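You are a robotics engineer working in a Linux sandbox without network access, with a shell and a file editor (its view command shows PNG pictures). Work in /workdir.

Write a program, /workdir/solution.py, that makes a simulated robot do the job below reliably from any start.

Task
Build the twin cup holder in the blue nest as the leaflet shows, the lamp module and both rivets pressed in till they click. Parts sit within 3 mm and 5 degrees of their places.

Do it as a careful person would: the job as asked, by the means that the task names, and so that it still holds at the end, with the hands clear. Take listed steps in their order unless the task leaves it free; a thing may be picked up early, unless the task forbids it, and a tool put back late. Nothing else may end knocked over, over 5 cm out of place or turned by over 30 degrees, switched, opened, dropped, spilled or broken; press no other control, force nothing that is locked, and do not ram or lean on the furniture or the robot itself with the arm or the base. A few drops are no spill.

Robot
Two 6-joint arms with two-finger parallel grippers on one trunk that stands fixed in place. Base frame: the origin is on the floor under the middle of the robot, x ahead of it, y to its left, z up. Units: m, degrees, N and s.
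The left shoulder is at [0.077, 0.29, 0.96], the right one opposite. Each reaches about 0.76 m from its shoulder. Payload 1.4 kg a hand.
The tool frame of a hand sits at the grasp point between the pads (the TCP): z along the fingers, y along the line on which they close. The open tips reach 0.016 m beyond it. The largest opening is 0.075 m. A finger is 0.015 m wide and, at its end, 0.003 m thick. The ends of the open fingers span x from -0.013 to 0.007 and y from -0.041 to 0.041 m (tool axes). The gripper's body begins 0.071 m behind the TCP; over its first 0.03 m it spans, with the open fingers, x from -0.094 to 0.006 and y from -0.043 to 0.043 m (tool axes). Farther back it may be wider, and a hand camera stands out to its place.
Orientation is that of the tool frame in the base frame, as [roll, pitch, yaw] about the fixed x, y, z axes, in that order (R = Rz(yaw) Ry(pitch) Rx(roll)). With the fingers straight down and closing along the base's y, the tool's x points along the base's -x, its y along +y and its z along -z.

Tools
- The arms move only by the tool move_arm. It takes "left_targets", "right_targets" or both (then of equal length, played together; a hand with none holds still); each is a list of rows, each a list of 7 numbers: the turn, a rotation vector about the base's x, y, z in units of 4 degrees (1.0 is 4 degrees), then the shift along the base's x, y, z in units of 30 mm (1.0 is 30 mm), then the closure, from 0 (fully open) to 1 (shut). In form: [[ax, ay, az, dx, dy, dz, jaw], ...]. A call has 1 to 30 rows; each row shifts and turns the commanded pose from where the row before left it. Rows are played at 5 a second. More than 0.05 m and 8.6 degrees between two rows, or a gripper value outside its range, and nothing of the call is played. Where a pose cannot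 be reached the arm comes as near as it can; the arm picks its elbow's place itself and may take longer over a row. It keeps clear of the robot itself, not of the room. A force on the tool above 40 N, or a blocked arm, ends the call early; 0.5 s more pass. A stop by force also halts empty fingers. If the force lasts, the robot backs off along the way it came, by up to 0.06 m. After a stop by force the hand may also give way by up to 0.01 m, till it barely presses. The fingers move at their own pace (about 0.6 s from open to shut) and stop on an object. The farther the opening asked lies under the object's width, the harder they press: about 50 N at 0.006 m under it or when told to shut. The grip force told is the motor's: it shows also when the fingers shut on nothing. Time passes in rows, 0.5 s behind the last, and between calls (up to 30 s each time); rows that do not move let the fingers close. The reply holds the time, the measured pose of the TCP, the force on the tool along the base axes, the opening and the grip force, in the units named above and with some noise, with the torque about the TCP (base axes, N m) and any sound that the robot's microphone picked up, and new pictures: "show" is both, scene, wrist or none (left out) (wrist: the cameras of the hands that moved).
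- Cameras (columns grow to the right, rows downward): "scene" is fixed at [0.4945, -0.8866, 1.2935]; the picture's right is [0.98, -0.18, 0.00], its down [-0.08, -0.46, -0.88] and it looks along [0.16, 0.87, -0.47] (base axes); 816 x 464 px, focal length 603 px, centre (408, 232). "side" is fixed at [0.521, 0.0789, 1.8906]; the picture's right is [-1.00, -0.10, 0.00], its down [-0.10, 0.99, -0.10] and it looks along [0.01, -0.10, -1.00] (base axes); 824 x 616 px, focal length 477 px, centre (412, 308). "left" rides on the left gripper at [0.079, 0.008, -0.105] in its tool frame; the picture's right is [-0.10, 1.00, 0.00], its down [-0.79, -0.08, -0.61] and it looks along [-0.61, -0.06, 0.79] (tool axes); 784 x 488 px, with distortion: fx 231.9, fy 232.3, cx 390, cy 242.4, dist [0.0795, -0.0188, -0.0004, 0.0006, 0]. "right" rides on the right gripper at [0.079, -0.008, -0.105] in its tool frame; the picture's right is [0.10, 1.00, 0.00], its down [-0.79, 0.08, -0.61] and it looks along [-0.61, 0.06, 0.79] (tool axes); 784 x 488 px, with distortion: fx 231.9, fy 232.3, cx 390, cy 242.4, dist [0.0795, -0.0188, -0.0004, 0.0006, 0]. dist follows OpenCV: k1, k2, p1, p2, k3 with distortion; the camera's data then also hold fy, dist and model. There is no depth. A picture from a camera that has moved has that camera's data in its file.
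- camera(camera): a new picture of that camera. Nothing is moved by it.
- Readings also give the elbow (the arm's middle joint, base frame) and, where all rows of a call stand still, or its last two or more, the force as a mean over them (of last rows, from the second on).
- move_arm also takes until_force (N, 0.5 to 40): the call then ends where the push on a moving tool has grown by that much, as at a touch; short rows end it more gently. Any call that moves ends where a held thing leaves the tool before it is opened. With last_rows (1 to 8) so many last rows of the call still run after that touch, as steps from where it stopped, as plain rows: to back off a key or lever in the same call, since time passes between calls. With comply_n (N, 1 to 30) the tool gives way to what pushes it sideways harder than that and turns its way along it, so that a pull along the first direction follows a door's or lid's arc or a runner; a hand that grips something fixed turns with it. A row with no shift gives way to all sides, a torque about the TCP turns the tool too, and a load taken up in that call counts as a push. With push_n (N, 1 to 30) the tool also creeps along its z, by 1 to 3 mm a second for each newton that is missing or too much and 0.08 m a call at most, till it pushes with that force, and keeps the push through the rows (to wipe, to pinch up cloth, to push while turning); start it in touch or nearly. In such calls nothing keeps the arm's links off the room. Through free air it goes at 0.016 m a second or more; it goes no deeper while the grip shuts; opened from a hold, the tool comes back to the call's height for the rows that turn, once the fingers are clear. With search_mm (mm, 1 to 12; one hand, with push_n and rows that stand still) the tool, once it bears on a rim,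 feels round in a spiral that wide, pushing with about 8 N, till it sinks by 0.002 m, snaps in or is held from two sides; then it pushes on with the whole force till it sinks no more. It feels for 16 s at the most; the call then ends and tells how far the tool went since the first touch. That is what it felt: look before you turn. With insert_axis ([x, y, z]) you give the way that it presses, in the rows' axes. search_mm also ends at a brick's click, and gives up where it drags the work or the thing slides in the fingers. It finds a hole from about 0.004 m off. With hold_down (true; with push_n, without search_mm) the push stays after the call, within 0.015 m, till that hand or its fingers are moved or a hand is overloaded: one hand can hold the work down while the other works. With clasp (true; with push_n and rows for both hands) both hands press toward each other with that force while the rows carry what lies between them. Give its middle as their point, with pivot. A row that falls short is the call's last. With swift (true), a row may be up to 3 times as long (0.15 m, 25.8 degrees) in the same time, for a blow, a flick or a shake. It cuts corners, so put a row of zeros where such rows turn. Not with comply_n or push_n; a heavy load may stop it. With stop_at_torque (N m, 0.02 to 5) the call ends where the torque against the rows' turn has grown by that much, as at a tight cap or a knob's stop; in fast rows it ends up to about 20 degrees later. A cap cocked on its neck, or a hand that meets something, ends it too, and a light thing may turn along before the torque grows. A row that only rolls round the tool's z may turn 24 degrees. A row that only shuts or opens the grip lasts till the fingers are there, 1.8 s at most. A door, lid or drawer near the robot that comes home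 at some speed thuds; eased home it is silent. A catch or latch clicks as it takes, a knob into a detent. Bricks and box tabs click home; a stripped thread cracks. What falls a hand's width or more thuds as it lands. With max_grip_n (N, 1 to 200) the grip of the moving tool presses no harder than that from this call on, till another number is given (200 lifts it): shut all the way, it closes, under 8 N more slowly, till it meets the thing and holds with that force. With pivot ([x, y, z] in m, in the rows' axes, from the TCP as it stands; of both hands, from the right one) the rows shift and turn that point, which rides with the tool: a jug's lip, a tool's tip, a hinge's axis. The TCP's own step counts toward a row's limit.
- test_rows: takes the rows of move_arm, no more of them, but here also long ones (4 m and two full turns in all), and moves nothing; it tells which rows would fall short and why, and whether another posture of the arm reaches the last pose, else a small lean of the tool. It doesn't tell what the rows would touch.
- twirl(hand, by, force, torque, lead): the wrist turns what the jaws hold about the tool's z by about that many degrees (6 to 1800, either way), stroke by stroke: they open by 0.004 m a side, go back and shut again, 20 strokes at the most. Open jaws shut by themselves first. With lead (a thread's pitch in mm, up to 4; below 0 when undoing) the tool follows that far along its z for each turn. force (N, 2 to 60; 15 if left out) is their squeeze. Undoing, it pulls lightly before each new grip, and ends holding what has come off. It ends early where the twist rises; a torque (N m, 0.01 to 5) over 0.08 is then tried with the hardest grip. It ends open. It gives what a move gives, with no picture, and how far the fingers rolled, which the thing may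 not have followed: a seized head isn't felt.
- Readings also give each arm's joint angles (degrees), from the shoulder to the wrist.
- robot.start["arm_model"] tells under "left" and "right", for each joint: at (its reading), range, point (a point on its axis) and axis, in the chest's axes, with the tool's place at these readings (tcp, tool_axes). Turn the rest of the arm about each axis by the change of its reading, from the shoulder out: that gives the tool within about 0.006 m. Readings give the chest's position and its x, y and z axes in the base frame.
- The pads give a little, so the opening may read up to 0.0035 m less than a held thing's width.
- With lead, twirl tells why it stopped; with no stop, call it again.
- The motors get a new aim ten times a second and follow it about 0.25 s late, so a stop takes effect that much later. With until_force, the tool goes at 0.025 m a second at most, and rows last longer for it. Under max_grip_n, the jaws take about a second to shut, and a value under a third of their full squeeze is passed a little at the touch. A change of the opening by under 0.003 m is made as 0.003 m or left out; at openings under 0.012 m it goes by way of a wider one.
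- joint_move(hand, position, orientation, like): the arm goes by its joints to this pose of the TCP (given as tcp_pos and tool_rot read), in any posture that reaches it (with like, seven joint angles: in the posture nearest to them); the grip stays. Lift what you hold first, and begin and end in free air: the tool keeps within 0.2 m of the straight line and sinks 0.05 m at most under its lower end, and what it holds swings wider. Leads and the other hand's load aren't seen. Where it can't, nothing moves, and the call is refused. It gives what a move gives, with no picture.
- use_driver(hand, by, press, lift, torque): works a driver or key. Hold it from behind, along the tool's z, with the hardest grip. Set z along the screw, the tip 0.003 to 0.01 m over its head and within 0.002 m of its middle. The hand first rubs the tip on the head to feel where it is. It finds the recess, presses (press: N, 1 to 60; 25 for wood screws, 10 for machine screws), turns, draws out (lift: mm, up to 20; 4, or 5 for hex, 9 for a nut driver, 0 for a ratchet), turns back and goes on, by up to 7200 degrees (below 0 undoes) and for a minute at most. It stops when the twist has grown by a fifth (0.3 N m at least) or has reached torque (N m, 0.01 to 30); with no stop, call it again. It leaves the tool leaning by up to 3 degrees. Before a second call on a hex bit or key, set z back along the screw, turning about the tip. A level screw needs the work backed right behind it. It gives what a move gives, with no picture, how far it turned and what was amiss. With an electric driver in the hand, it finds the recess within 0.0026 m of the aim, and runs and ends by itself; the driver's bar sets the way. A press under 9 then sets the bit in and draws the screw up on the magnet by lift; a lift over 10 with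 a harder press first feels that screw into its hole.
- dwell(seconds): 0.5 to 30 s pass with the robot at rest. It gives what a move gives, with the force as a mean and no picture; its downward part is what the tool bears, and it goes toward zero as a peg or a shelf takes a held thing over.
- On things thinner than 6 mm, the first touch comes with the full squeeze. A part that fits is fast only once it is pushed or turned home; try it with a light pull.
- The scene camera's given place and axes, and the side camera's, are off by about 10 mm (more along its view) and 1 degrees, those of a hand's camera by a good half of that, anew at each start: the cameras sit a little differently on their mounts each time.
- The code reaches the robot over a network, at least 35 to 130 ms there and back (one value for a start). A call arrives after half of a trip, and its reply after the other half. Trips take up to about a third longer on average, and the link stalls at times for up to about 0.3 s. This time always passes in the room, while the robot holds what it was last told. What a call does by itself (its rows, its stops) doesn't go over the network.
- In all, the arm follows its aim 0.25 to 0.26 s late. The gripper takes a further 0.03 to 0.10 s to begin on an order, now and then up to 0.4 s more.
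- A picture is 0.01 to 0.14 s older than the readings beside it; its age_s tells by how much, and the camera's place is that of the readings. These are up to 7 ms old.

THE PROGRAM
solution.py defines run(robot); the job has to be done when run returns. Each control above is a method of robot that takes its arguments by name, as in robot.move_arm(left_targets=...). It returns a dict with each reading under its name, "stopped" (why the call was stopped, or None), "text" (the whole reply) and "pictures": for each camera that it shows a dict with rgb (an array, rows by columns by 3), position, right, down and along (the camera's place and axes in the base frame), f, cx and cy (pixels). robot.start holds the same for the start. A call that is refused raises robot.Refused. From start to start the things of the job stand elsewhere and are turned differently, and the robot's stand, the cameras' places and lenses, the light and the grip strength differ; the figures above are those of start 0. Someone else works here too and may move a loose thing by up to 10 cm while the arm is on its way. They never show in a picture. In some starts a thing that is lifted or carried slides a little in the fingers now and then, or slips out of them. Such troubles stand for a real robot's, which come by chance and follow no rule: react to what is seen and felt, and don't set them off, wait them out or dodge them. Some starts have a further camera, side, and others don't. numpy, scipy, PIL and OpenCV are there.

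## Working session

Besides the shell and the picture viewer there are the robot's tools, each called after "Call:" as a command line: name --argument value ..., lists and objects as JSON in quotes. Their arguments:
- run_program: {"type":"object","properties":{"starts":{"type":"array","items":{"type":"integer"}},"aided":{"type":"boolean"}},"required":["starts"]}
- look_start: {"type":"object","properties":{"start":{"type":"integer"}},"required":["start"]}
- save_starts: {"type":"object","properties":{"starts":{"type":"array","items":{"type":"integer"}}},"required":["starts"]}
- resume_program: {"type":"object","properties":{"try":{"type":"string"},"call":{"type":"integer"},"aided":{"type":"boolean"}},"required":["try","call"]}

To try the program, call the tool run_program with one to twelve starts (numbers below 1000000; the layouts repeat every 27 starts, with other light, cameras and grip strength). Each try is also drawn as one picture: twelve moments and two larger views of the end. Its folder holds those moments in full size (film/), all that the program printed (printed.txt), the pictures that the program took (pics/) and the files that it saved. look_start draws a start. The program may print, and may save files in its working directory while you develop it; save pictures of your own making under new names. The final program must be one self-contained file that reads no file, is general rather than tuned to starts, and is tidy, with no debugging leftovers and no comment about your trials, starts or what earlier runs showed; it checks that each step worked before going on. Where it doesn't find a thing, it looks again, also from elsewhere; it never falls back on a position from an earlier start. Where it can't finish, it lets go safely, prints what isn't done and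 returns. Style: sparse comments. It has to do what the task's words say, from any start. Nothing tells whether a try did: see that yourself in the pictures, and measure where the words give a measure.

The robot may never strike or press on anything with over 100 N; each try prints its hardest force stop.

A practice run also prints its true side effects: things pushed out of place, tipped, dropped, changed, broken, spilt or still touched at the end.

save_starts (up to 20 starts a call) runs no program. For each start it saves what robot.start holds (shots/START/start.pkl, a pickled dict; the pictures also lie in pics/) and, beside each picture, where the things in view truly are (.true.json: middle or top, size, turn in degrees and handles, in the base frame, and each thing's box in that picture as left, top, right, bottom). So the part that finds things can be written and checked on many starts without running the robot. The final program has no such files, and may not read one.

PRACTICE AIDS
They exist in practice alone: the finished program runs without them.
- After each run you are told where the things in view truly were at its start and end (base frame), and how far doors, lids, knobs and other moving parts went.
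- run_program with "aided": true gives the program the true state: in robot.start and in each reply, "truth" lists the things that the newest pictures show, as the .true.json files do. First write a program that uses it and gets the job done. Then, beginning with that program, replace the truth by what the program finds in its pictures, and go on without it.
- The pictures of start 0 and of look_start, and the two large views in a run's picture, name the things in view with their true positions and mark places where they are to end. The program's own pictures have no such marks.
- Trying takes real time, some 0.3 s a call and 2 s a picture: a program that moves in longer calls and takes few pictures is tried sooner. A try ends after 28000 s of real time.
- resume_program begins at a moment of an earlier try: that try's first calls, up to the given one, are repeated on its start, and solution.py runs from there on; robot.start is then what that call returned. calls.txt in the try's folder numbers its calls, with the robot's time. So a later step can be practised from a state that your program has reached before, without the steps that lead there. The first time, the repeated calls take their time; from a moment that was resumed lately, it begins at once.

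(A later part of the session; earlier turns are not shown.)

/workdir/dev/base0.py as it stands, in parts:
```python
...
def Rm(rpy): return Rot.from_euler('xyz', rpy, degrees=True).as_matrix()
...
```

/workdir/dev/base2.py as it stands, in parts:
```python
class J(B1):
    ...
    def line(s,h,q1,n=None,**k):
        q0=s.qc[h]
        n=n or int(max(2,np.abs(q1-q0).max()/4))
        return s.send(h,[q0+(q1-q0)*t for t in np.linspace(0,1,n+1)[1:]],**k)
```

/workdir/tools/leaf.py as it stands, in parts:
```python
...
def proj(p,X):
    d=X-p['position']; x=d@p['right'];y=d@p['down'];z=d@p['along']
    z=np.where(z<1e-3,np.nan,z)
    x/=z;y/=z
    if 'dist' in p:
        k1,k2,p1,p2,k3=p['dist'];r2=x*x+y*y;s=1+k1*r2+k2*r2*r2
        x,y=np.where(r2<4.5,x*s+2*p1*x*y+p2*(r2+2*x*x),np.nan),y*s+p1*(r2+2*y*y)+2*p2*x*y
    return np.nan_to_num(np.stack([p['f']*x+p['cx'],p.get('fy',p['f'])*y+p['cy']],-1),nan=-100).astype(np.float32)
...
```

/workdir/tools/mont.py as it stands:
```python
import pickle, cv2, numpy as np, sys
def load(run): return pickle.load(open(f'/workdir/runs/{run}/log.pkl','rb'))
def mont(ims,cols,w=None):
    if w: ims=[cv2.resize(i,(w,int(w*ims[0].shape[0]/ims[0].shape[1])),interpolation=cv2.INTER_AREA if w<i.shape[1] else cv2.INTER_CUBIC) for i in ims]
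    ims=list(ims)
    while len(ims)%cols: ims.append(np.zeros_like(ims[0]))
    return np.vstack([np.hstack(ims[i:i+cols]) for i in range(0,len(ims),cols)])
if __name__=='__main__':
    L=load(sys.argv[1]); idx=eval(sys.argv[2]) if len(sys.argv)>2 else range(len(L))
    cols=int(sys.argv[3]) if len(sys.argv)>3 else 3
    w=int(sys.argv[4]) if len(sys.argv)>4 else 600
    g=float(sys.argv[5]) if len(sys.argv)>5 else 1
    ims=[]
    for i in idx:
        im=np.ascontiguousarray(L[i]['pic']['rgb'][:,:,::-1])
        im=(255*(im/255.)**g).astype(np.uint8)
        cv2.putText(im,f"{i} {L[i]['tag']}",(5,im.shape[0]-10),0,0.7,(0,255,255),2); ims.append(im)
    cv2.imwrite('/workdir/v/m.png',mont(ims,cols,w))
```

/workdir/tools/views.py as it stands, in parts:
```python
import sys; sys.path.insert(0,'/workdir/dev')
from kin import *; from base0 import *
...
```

```bash
cd /workdir
cat > tools/cam.py <<'E'
import sys; sys.path.insert(0,'/workdir/tools'); sys.path.insert(0,'/workdir/dev')
from mont import *
from scipy.spatial.transform import Rotation as Rot
np.set_printoptions(precision=4,suppress=True,linewidth=160)
def proj(p,X):
    d=X-p['position']; x=d@p['right'];y=d@p['down'];z=d@p['along']
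    z=np.where(z<1e-3,np.nan,z)
    x/=z;y/=z
    if 'dist' in p:
        k1,k2,p1,p2,k3=p['dist'];r2=x*x+y*y;s=1+k1*r2+k2*r2*r2
        x,y=np.where(r2<4.5,x*s+2*p1*x*y+p2*(r2+2*x*x),np.nan),y*s+p1*(r2+2*y*y)+2*p2*x*y
    return np.nan_to_num(np.stack([p['f']*x+p['cx'],p.get('fy',p['f'])*y+p['cy']],-1),nan=-100).astype(np.float32)
def gam(im,g=0.55): return (255*(im/255.)**g).astype(np.uint8)
def zoom(rgb,x0,y0,w,h,k,g=0.55,grid=20):
    im=cv2.resize(gam(np.ascontiguousarray(rgb[y0:y0+h,x0:x0+w,::-1]),g),None,fx=k,fy=k,interpolation=cv2.INTER_CUBIC)
    if grid:
      for x in range(-(-x0//grid)*grid,x0+w,grid):
        X=int((x-x0+.5)*k);cv2.line(im,(X,0),(X,8),(0,255,255));cv2.putText(im,str(x),(X-12,20),0,.4,(0,255,255))
        for y in range(-(-y0//grid)*grid,y0+h,grid): cv2.circle(im,(X,int((y-y0+.5)*k)),1,(0,255,255),-1)
      for y in range(-(-y0//grid)*grid,y0+h,grid):
        Y=int((y-y0+.5)*k);cv2.putText(im,str(y),(0,Y+4),0,.4,(0,255,255))
    return im
E
python3 - <<'E'
import sys; sys.path.insert(0,'/workdir/tools')
from cam import *
from base0 import Rm
for s in (0,1,2,3,11,27):
    d=pickle.load(open(f'/workdir/shots/{s}/start.pkl','rb'))
    for h in('left','right'):
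        p=d['pictures'][h];R=Rm(d[h+'_tool_rot'])
        print(s,h,R.T@(p['position']-d[h+'_tcp_pos']),R.T@p['along'],R.T@p['right'],p['f'],p['fy'],p['cx'],p['cy'],p['dist'])
L=load('005_start11')
cv2.imwrite('/workdir/v/m.png',np.vstack([np.hstack([zoom(L[2]['pic']['rgb'],290,0,240,250,4),zoom(L[10]['pic']['rgb'],270,0,240,250,4)]),zoom(L[1]['pic']['rgb'],300,0,480,225,4)]))
E
```

```text
0 left [ 0.0793  0.0082 -0.1056] [-0.6089 -0.0598  0.791 ] [-0.0968  0.9953  0.0007] 231.9 232.3 390.0 242.4 [ 0.0795 -0.0188 -0.0004  0.0006  0.    ]
0 right [ 0.0787 -0.0083 -0.1051] [-0.609   0.0603  0.7909] [0.0996 0.9951 0.0008] 231.9 232.3 390.0 242.4 [ 0.0795 -0.0188 -0.0004  0.0006  0.    ]
1 left [ 0.0788  0.0074 -0.1051] [-0.6086 -0.0598  0.7913] [-0.0986  0.9952 -0.0007] 231.9 232.3 390.0 242.4 [ 0.0795 -0.0188 -0.0004  0.0006  0.    ]
1 right [ 0.0798 -0.0078 -0.1053] [-0.6082  0.0603  0.7915] [ 0.0975  0.9952 -0.0008] 231.9 232.3 390.0 242.4 [ 0.0795 -0.0188 -0.0004  0.0006  0.    ]
2 left [ 0.0796  0.0074 -0.1052] [-0.6098 -0.06    0.7903] [-0.0983  0.9952 -0.0003] 231.9 232.3 390.0 242.4 [ 0.0795 -0.0188 -0.0004  0.0006  0.    ]
2 right [ 0.079  -0.0072 -0.1052] [-0.6095  0.0597  0.7905] [ 0.0971  0.9953 -0.0004] 231.9 232.3 390.0 242.4 [ 0.0795 -0.0188 -0.0004  0.0006  0.    ]
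3 left [ 0.0793  0.0073 -0.1052] [-0.6092 -0.0614  0.7907] [-0.0987  0.995   0.0013] 231.9 232.3 390.0 242.4 [ 0.0795 -0.0188 -0.0004  0.0006  0.    ]
3 right [ 0.0795 -0.0074 -0.1052] [-0.6094  0.0581  0.7908] [0.0974 0.9952 0.0018] 231.9 232.3 390.0 242.4 [ 0.0795 -0.0188 -0.0004  0.0006  0.    ]
11 left [ 0.0791  0.0083 -0.105 ] [-0.6088 -0.0602  0.7911] [-0.0981  0.9952  0.0002] 231.9 232.3 390.0 242.4 [ 0.0795 -0.0188 -0.0004  0.0006  0.    ]
11 right [ 0.0796 -0.0081 -0.1053] [-0.6095  0.0601  0.7905] [ 0.097   0.9953 -0.0006] 231.9 232.3 390.0 242.4 [ 0.0795 -0.0188 -0.0004  0.0006  0.    ]
27 left [ 0.0794  0.0085 -0.1055] [-0.609  -0.0598  0.7909] [-0.0971  0.9953  0.0005] 231.9 232.3 390.0 242.4 [ 0.0795 -0.0188 -0.0004  0.0006  0.    ]
27 right [ 0.0792 -0.0083 -0.1049] [-0.6094  0.0609  0.7905] [ 0.0985  0.9952 -0.0007] 231.9 232.3 390.0 242.4 [ 0.0795 -0.0188 -0.0004  0.0006  0.    ]
```

View /workdir/v/m.png

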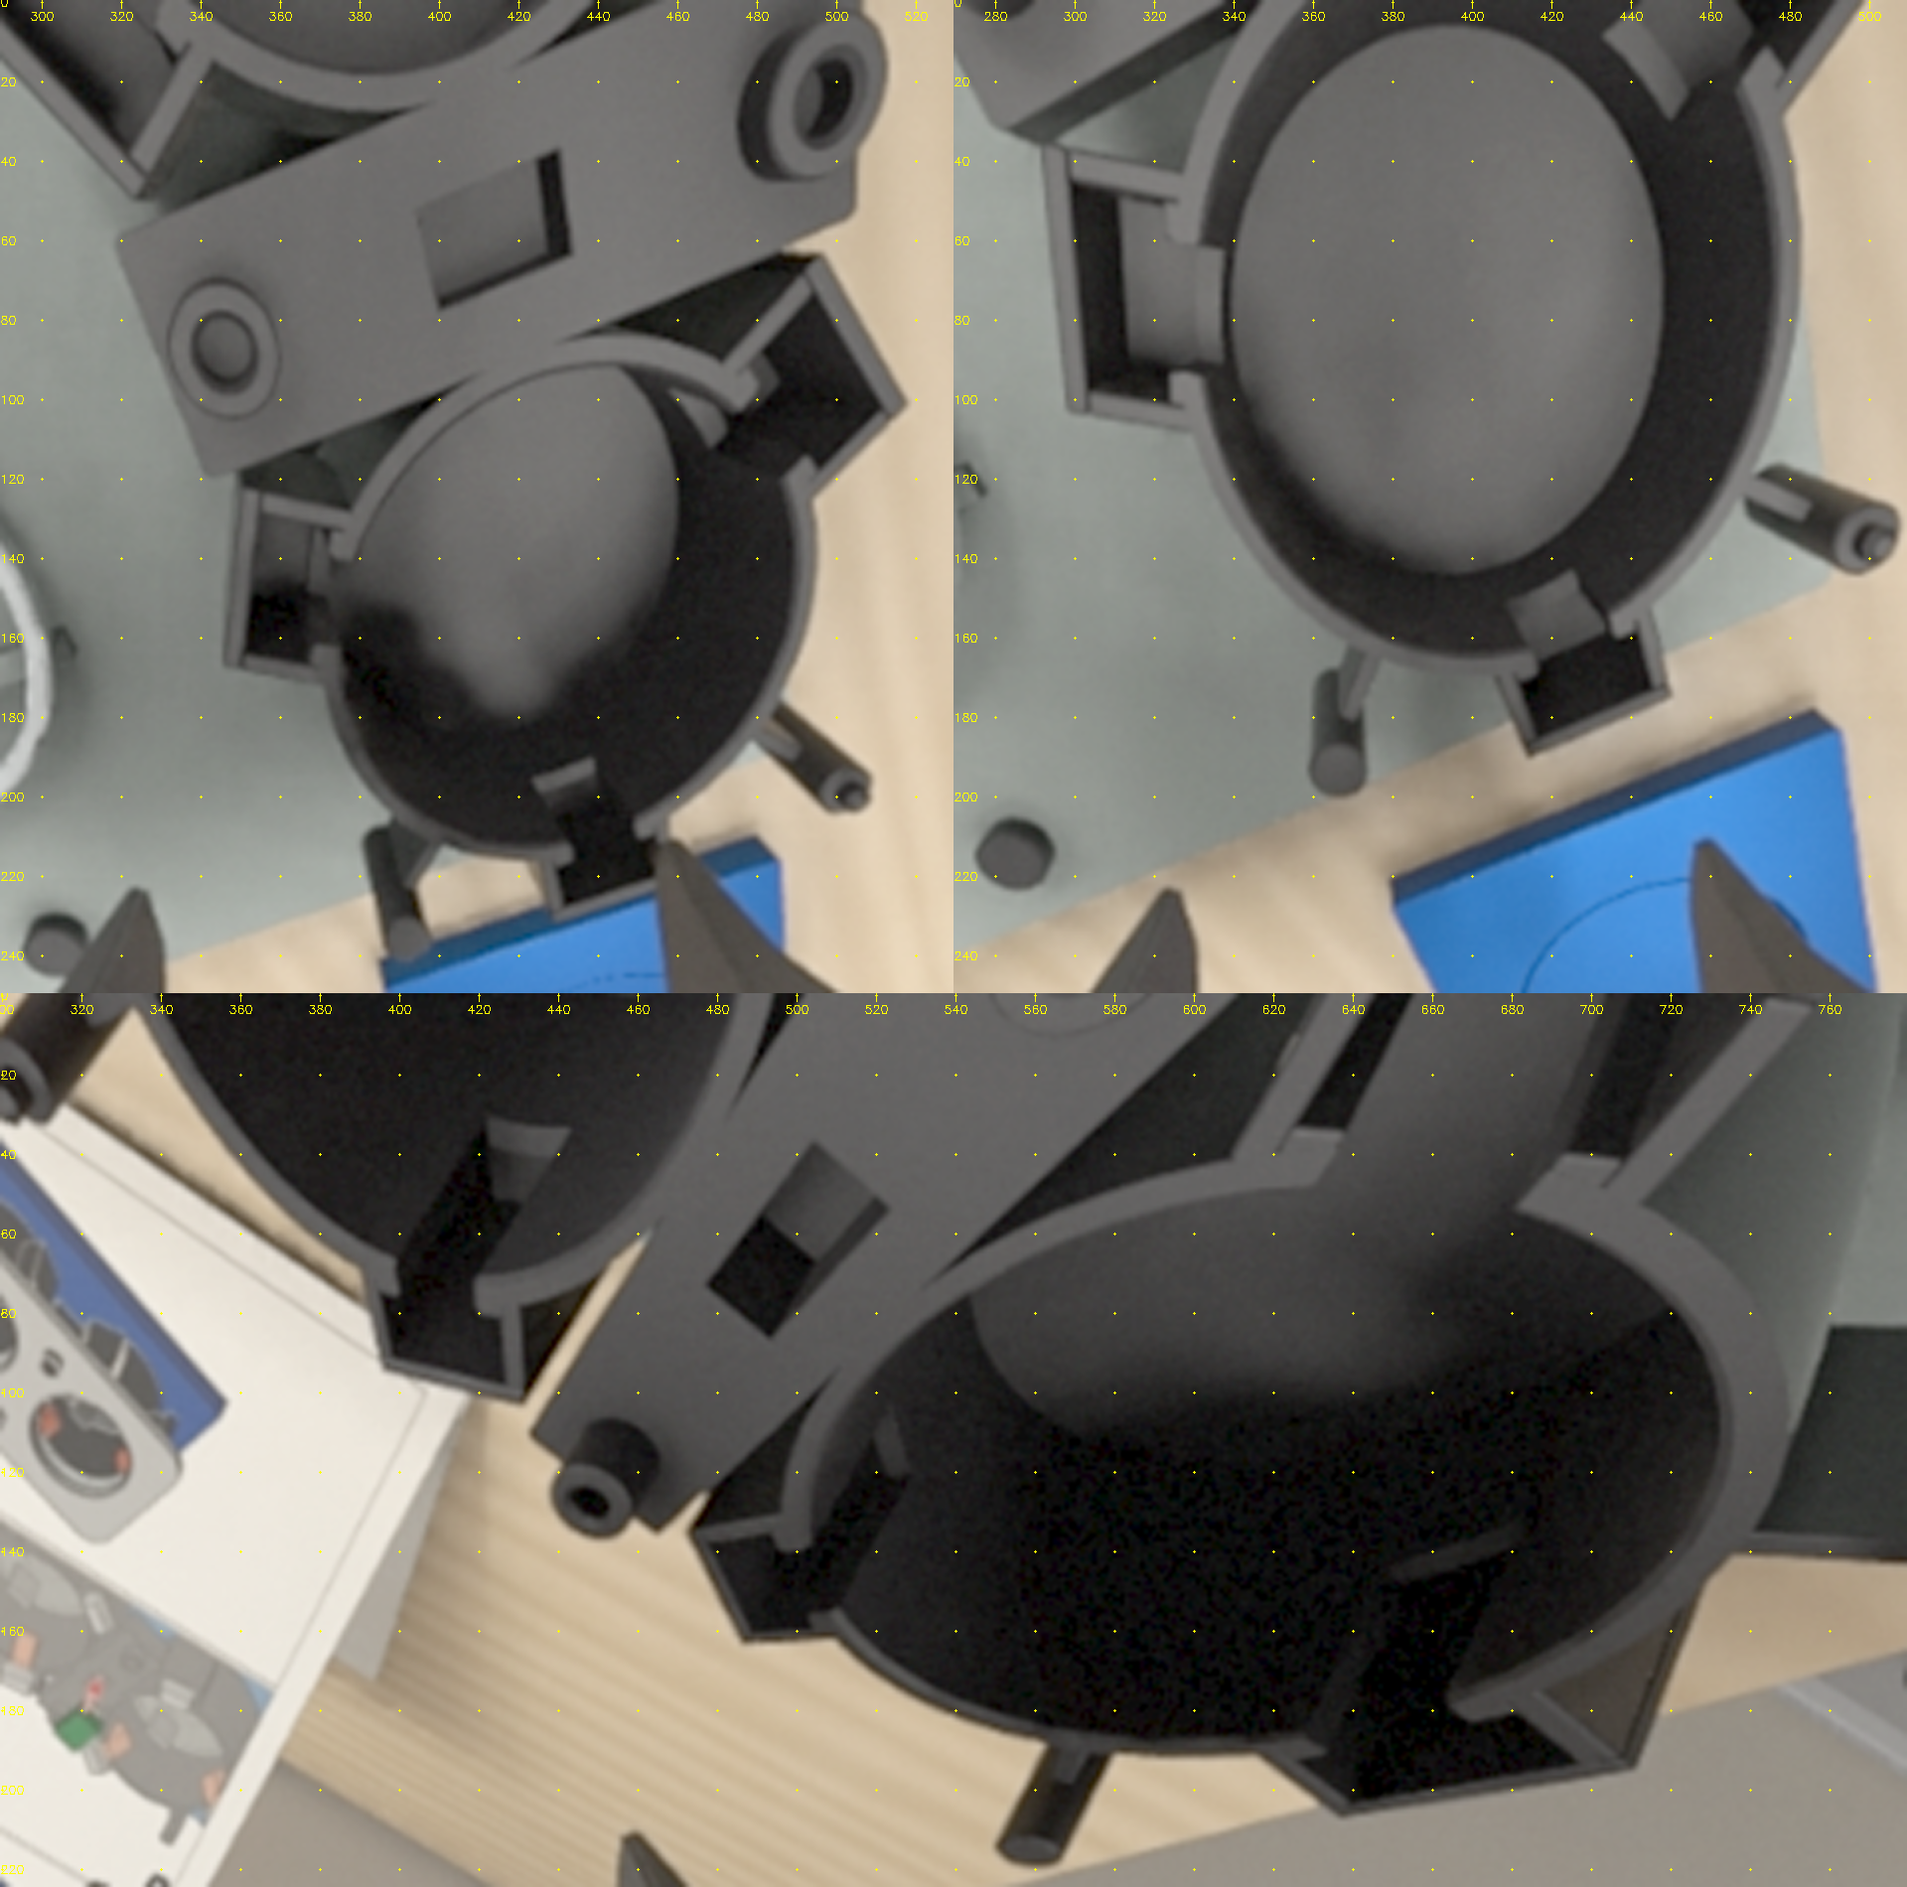

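```bash
cd /workdir; cat >> tools/cam.py <<'E'
def rays(p,uv):
    K=np.array([[p['f'],0,p['cx']],[0,p.get('fy',p['f']),p['cy']],[0,0,1]])
    n=cv2.undistortPointsIter(np.array(uv,float).reshape(-1,1,2),K,np.array(p.get('dist',np.zeros(5))),None,None,(1,50,0))[:,0]
    return np.c_[n,np.ones(len(n))]
def camR(p): return np.array([p['right'],p['down'],p['along']]).T
E
python3 - <<'E'
import sys; sys.path.insert(0,'/workdir/tools')
from cam import *
from scipy.optimize import least_squares
L=load('005_start11')
# view 2 points in the top plane
v2=dict(b1=(318.5,58.5),b2=(341,119),b3=(504,53),s1=(394,53),s2=(430,36.5),s3=(433,63),s4=(400,77),
 pf1=(496,63),pf2=(517.5,101),pf3=(494,125),pf4=(471,90),pfi1=(494,69),pfi2=(512,101),pfi3=(494,119),pn1=(349,122),pn2=(345.5,167),pn3=(371,170.5),pn4=(378,128),pni1=(354.5,126),pni2=(351,164),po1=(428,230),po2=(426,216),
 w1=(477,103),w2=(492,115),w3=(379,140),w4=(373,162),w5=(433,212),w6=(449,207),ri1=(440,90.5),ro1=(445,83.5),ri2=(501,145),ro2=(505,145),ri3=(398,107),rl=(385,18),rlo=(385,27),pl=(324,49))
v1=dict(s1=(523,54),s2=(493.5,86),s3=(477.5,72.5),s4=(504.5,37),b3=(433,110),b4=(464.5,135),pf1=(431.5,103),pf2=(396,93.5),pf3=(390.5,68),pf4=(430,75),w1=(419.5,73),w2=(400,69),rl=(0,0))
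p=L[2]['pic'];yaw=np.radians(-8);Rz=Rot.from_euler('z',yaw).as_matrix();O=np.array([0.576,0.273,0.762])
def bp(p,uv,z,dr=np.zeros(3)):
    d=rays(p,uv)@(Rot.from_rotvec(dr).as_matrix()@camR(p)).T
    X=p['position']+d*((z+0.762-p['position'][2])/d[:,2])[:,None]
    return (X-O)@Rz*1000
for z in(0.055,):
    X=bp(p,list(v2.values()),z)
    for k,x in zip(v2,X): print(k,x[:2].round(1),end='; ')
print()
print(L[2]['pic']['position'],L[1]['pic']['position'])
v1.pop('rl')
X=bp(L[1]['pic'],list(v1.values()),0.055)
for k,x in zip(v1,X): print(k,x[:2].round(1),end='; ')
E
```

```text
b1 [-50.8  20.8]; b2 [-51.2  -7.1]; b3 [42.7 -5.1]; s1 [-12.9  12.2]; s2 [ 6.1 12.8]; s3 [6.  2.4]; s4 [-12.3   1.9]; pf1 [38.7 -8. ]; pf2 [ 51.4 -30. ]; pf3 [ 38.2 -38.8]; pf4 [ 25.2 -15.9]; pfi1 [ 37.7 -10.3]; pfi2 [ 48.2 -29. ]; pfi3 [ 38.1 -35.4]; pn1 [-47.3  -9.9]; pn2 [-60.1 -34.1]; pn3 [-44.5 -41.6]; pn4 [-31.6 -18. ]; pni1 [-45.  -12.8]; pni2 [-55.8 -33.3]; po1 [ -15.7 -104.7]; po2 [-14.7 -90.4]; w1 [ 28.3 -23.4]; w2 [ 36.9 -32.7]; w3 [-33.1 -24.7]; w4 [-41.3 -36.5]; w5 [ -8.7 -88.6]; w6 [  4.2 -88.3]; ri1 [  8.  -10.7]; ro1 [11.2 -8.3]; ri2 [ 42.7 -52.7]; ro2 [ 45.3 -53.6]; ri3 [-16.9 -11.1]; rl [-13.7  25.3]; rlo [-14.6  22.4]; pl [-46.5  23.3]; 
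[0.5528 0.293  0.9751] [0.4867 0.2693 0.9297]
s1 [-14.2   2. ]; s2 [2.6 1.9]; s3 [ 2.9 -8. ]; s4 [-14.  -8.]; b3 [ 36.7 -15.6]; b4 [36.   9.1]; pf1 [ 33.4 -18.6]; pf2 [ 45.7 -40.2]; pf3 [ 33.6 -48.3]; pf4 [ 20.2 -27. ]; w1 [ 23.5 -32.4]; w2 [ 29.8 -43. ]; 
```

```bash
cd /workdir; python3 - <<'E'
import pickle, json, glob, numpy as np
np.set_printoptions(precision=2,suppress=True,linewidth=160)
out={'L':[],'R':[]};poses=[]
for s in range(27):
    T={}
    for f in glob.glob(f'shots/{s}/pics/*.true.json'):
        for t in json.load(open(f))['things']: T[(t['name'],tuple(t['centre']))]=t
    nest=[t for t in T.values() if t['name']=='assembly nest'][0]
    row=[s,*nest['centre'][:2],nest['yaw']+90]
    for side,main in(('L','holder housing'),('R','trim plate')):
        m=[t for t in T.values() if t['name']==main][0]
        ts=[t for t in T.values() if t['name']!='assembly nest' and (t['centre'][1]>nest['centre'][1])==(side=='L')]
        ts.sort(key=lambda t:(t['name'],t['centre'][1]))
        out[side].append((m['yaw']+90,np.array([t['centre'][:2] for t in ts])*1000,[t['name'] for t in ts]))
        row+=[*m['centre'][:2],m['yaw']+90]
    poses.append(row)
for side in out:
    M=None
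    for it in range(3):
        A=[]
        for yaw,P,n in out[side]:
            P=P-P.mean(0);a=np.radians(yaw)
            if M is not None: a=np.arctan2((M[:,0]*P[:,1]-M[:,1]*P[:,0]).sum(),(M*P).sum())
            A.append(P@np.array([[np.cos(a),-np.sin(a)],[np.sin(a),np.cos(a)]]))
        M=np.mean(A,0)
    k=[i for i,x in enumerate(n) if x in('holder housing','trim plate')][0]
    for i in range(len(n)): print(side,n[i],M[i]-M[k],np.std(A,0)[i])
for r in poses: print(r, 'gap',round(r[5]-r[8],3))
E
```

```text
L centring finger [-226.25  -20.04] [0.26 0.22]
L centring finger [-226.13   34.89] [0.23 0.26]
L centring finger [-226.18   89.89] [0.22 0.24]
L holder housing [0. 0.] [0.33 0.26]
L light ring [-133.99  -24.04] [0.26 0.25]
L push rivet [-133.92 -110.04] [0.26 0.22]
L well mat [-133.96   86.89] [0.24 0.27]
R centring finger [-226.2   -20.07] [0.27 0.19]
R centring finger [-226.29   34.92] [0.27 0.19]
R centring finger [-226.2    89.99] [0.23 0.17]
R lamp module [-220.01  -85.05] [0.26 0.23]
R light ring [-134.04  -24.05] [0.28 0.21]
R push rivet [-134.   -110.07] [0.27 0.27]
R trim plate [0. 0.] [0.27 0.24]
R well mat [-133.99   87.02] [0.23 0.26]
[0, 0.648, 0.032, -4.0, 0.686, 0.341, -1.0, 0.688, -0.251, -2.0] gap 0.592
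[1, 0.598, -0.003, 18.0, 0.629, 0.295, -3.0, 0.617, -0.311, 0.0] gap 0.606
[2, 0.681, 0.002, -16.0, 0.689, 0.289, 0.0, 0.691, -0.325, -6.0] gap 0.614
[3, 0.639, 0.032, 1.0, 0.69, 0.351, 4.0, 0.676, -0.249, -2.0] gap 0.6
[4, 0.616, 0.005, -8.0, 0.64, 0.299, 2.0, 0.636, -0.322, -4.0] gap 0.621
[5, 0.597, -0.004, 5.0, 0.641, 0.278, -1.0, 0.628, -0.288, -1.0] gap 0.566
[6, 0.597, -0.003, -12.0, 0.634, 0.311, 0.0, 0.627, -0.325, -7.0] gap 0.636
[7, 0.666, -0.004, 5.0, 0.678, 0.294, -2.0, 0.676, -0.323, -6.0] gap 0.617
[8, 0.64, 0.09, 0.0, 0.681, 0.369, 2.0, 0.681, -0.203, 6.0] gap 0.572
[9, 0.59, -0.06, 0.0, 0.64, 0.234, 5.0, 0.655, -0.335, 0.0] gap 0.569
[10, 0.64, 0.04, 0.0, 0.677, 0.324, -6.0, 0.683, -0.238, -1.0] gap 0.562
[11, 0.534, -0.016, -9.0, 0.576, 0.273, -8.0, 0.597, -0.303, 1.0] gap 0.576
[12, 0.692, 0.096, 8.0, 0.685, 0.409, 4.0, 0.69, -0.215, -5.0] gap 0.624
[13, 0.668, -0.013, -1.0, 0.686, 0.298, 8.0, 0.667, -0.295, -2.0] gap 0.593
[14, 0.603, -0.021, -3.0, 0.629, 0.279, -8.0, 0.613, -0.31, 1.0] gap 0.589
[15, 0.563, -0.006, -4.0, 0.575, 0.288, -2.0, 0.593, -0.288, 2.0] gap 0.576
[16, 0.647, -0.014, 8.0, 0.675, 0.269, -4.0, 0.707, -0.298, -1.0] gap 0.567
[17, 0.59, -0.01, 0.0, 0.636, 0.266, -1.0, 0.637, -0.301, -4.0] gap 0.567
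[18, 0.613, -0.013, 11.0, 0.63, 0.284, 3.0, 0.639, -0.298, 4.0] gap 0.582
[19, 0.59, -0.06, 0.0, 0.626, 0.217, -2.0, 0.644, -0.338, -1.0] gap 0.555
[20, 0.59, -0.06, 0.0, 0.64, 0.217, 1.0, 0.648, -0.337, 3.0] gap 0.554
[21, 0.625, 0.0, -6.0, 0.634, 0.31, -1.0, 0.636, -0.305, -4.0] gap 0.615
[22, 0.641, 0.09, 3.0, 0.685, 0.375, -3.0, 0.677, -0.225, -6.0] gap 0.6
[23, 0.655, 0.082, -1.0, 0.678, 0.388, 2.0, 0.685, -0.201, 2.0] gap 0.589
[24, 0.644, 0.092, -3.0, 0.692, 0.374, -1.0, 0.684, -0.211, -4.0] gap 0.585
[25, 0.64, 0.029, 1.0, 0.677, 0.334, 1.0, 0.679, -0.247, 3.0] gap 0.581
[26, 0.64, 0.14, 0.0, 0.685, 0.42, -1.0, 0.686, -0.142, -2.0] gap 0.562
```

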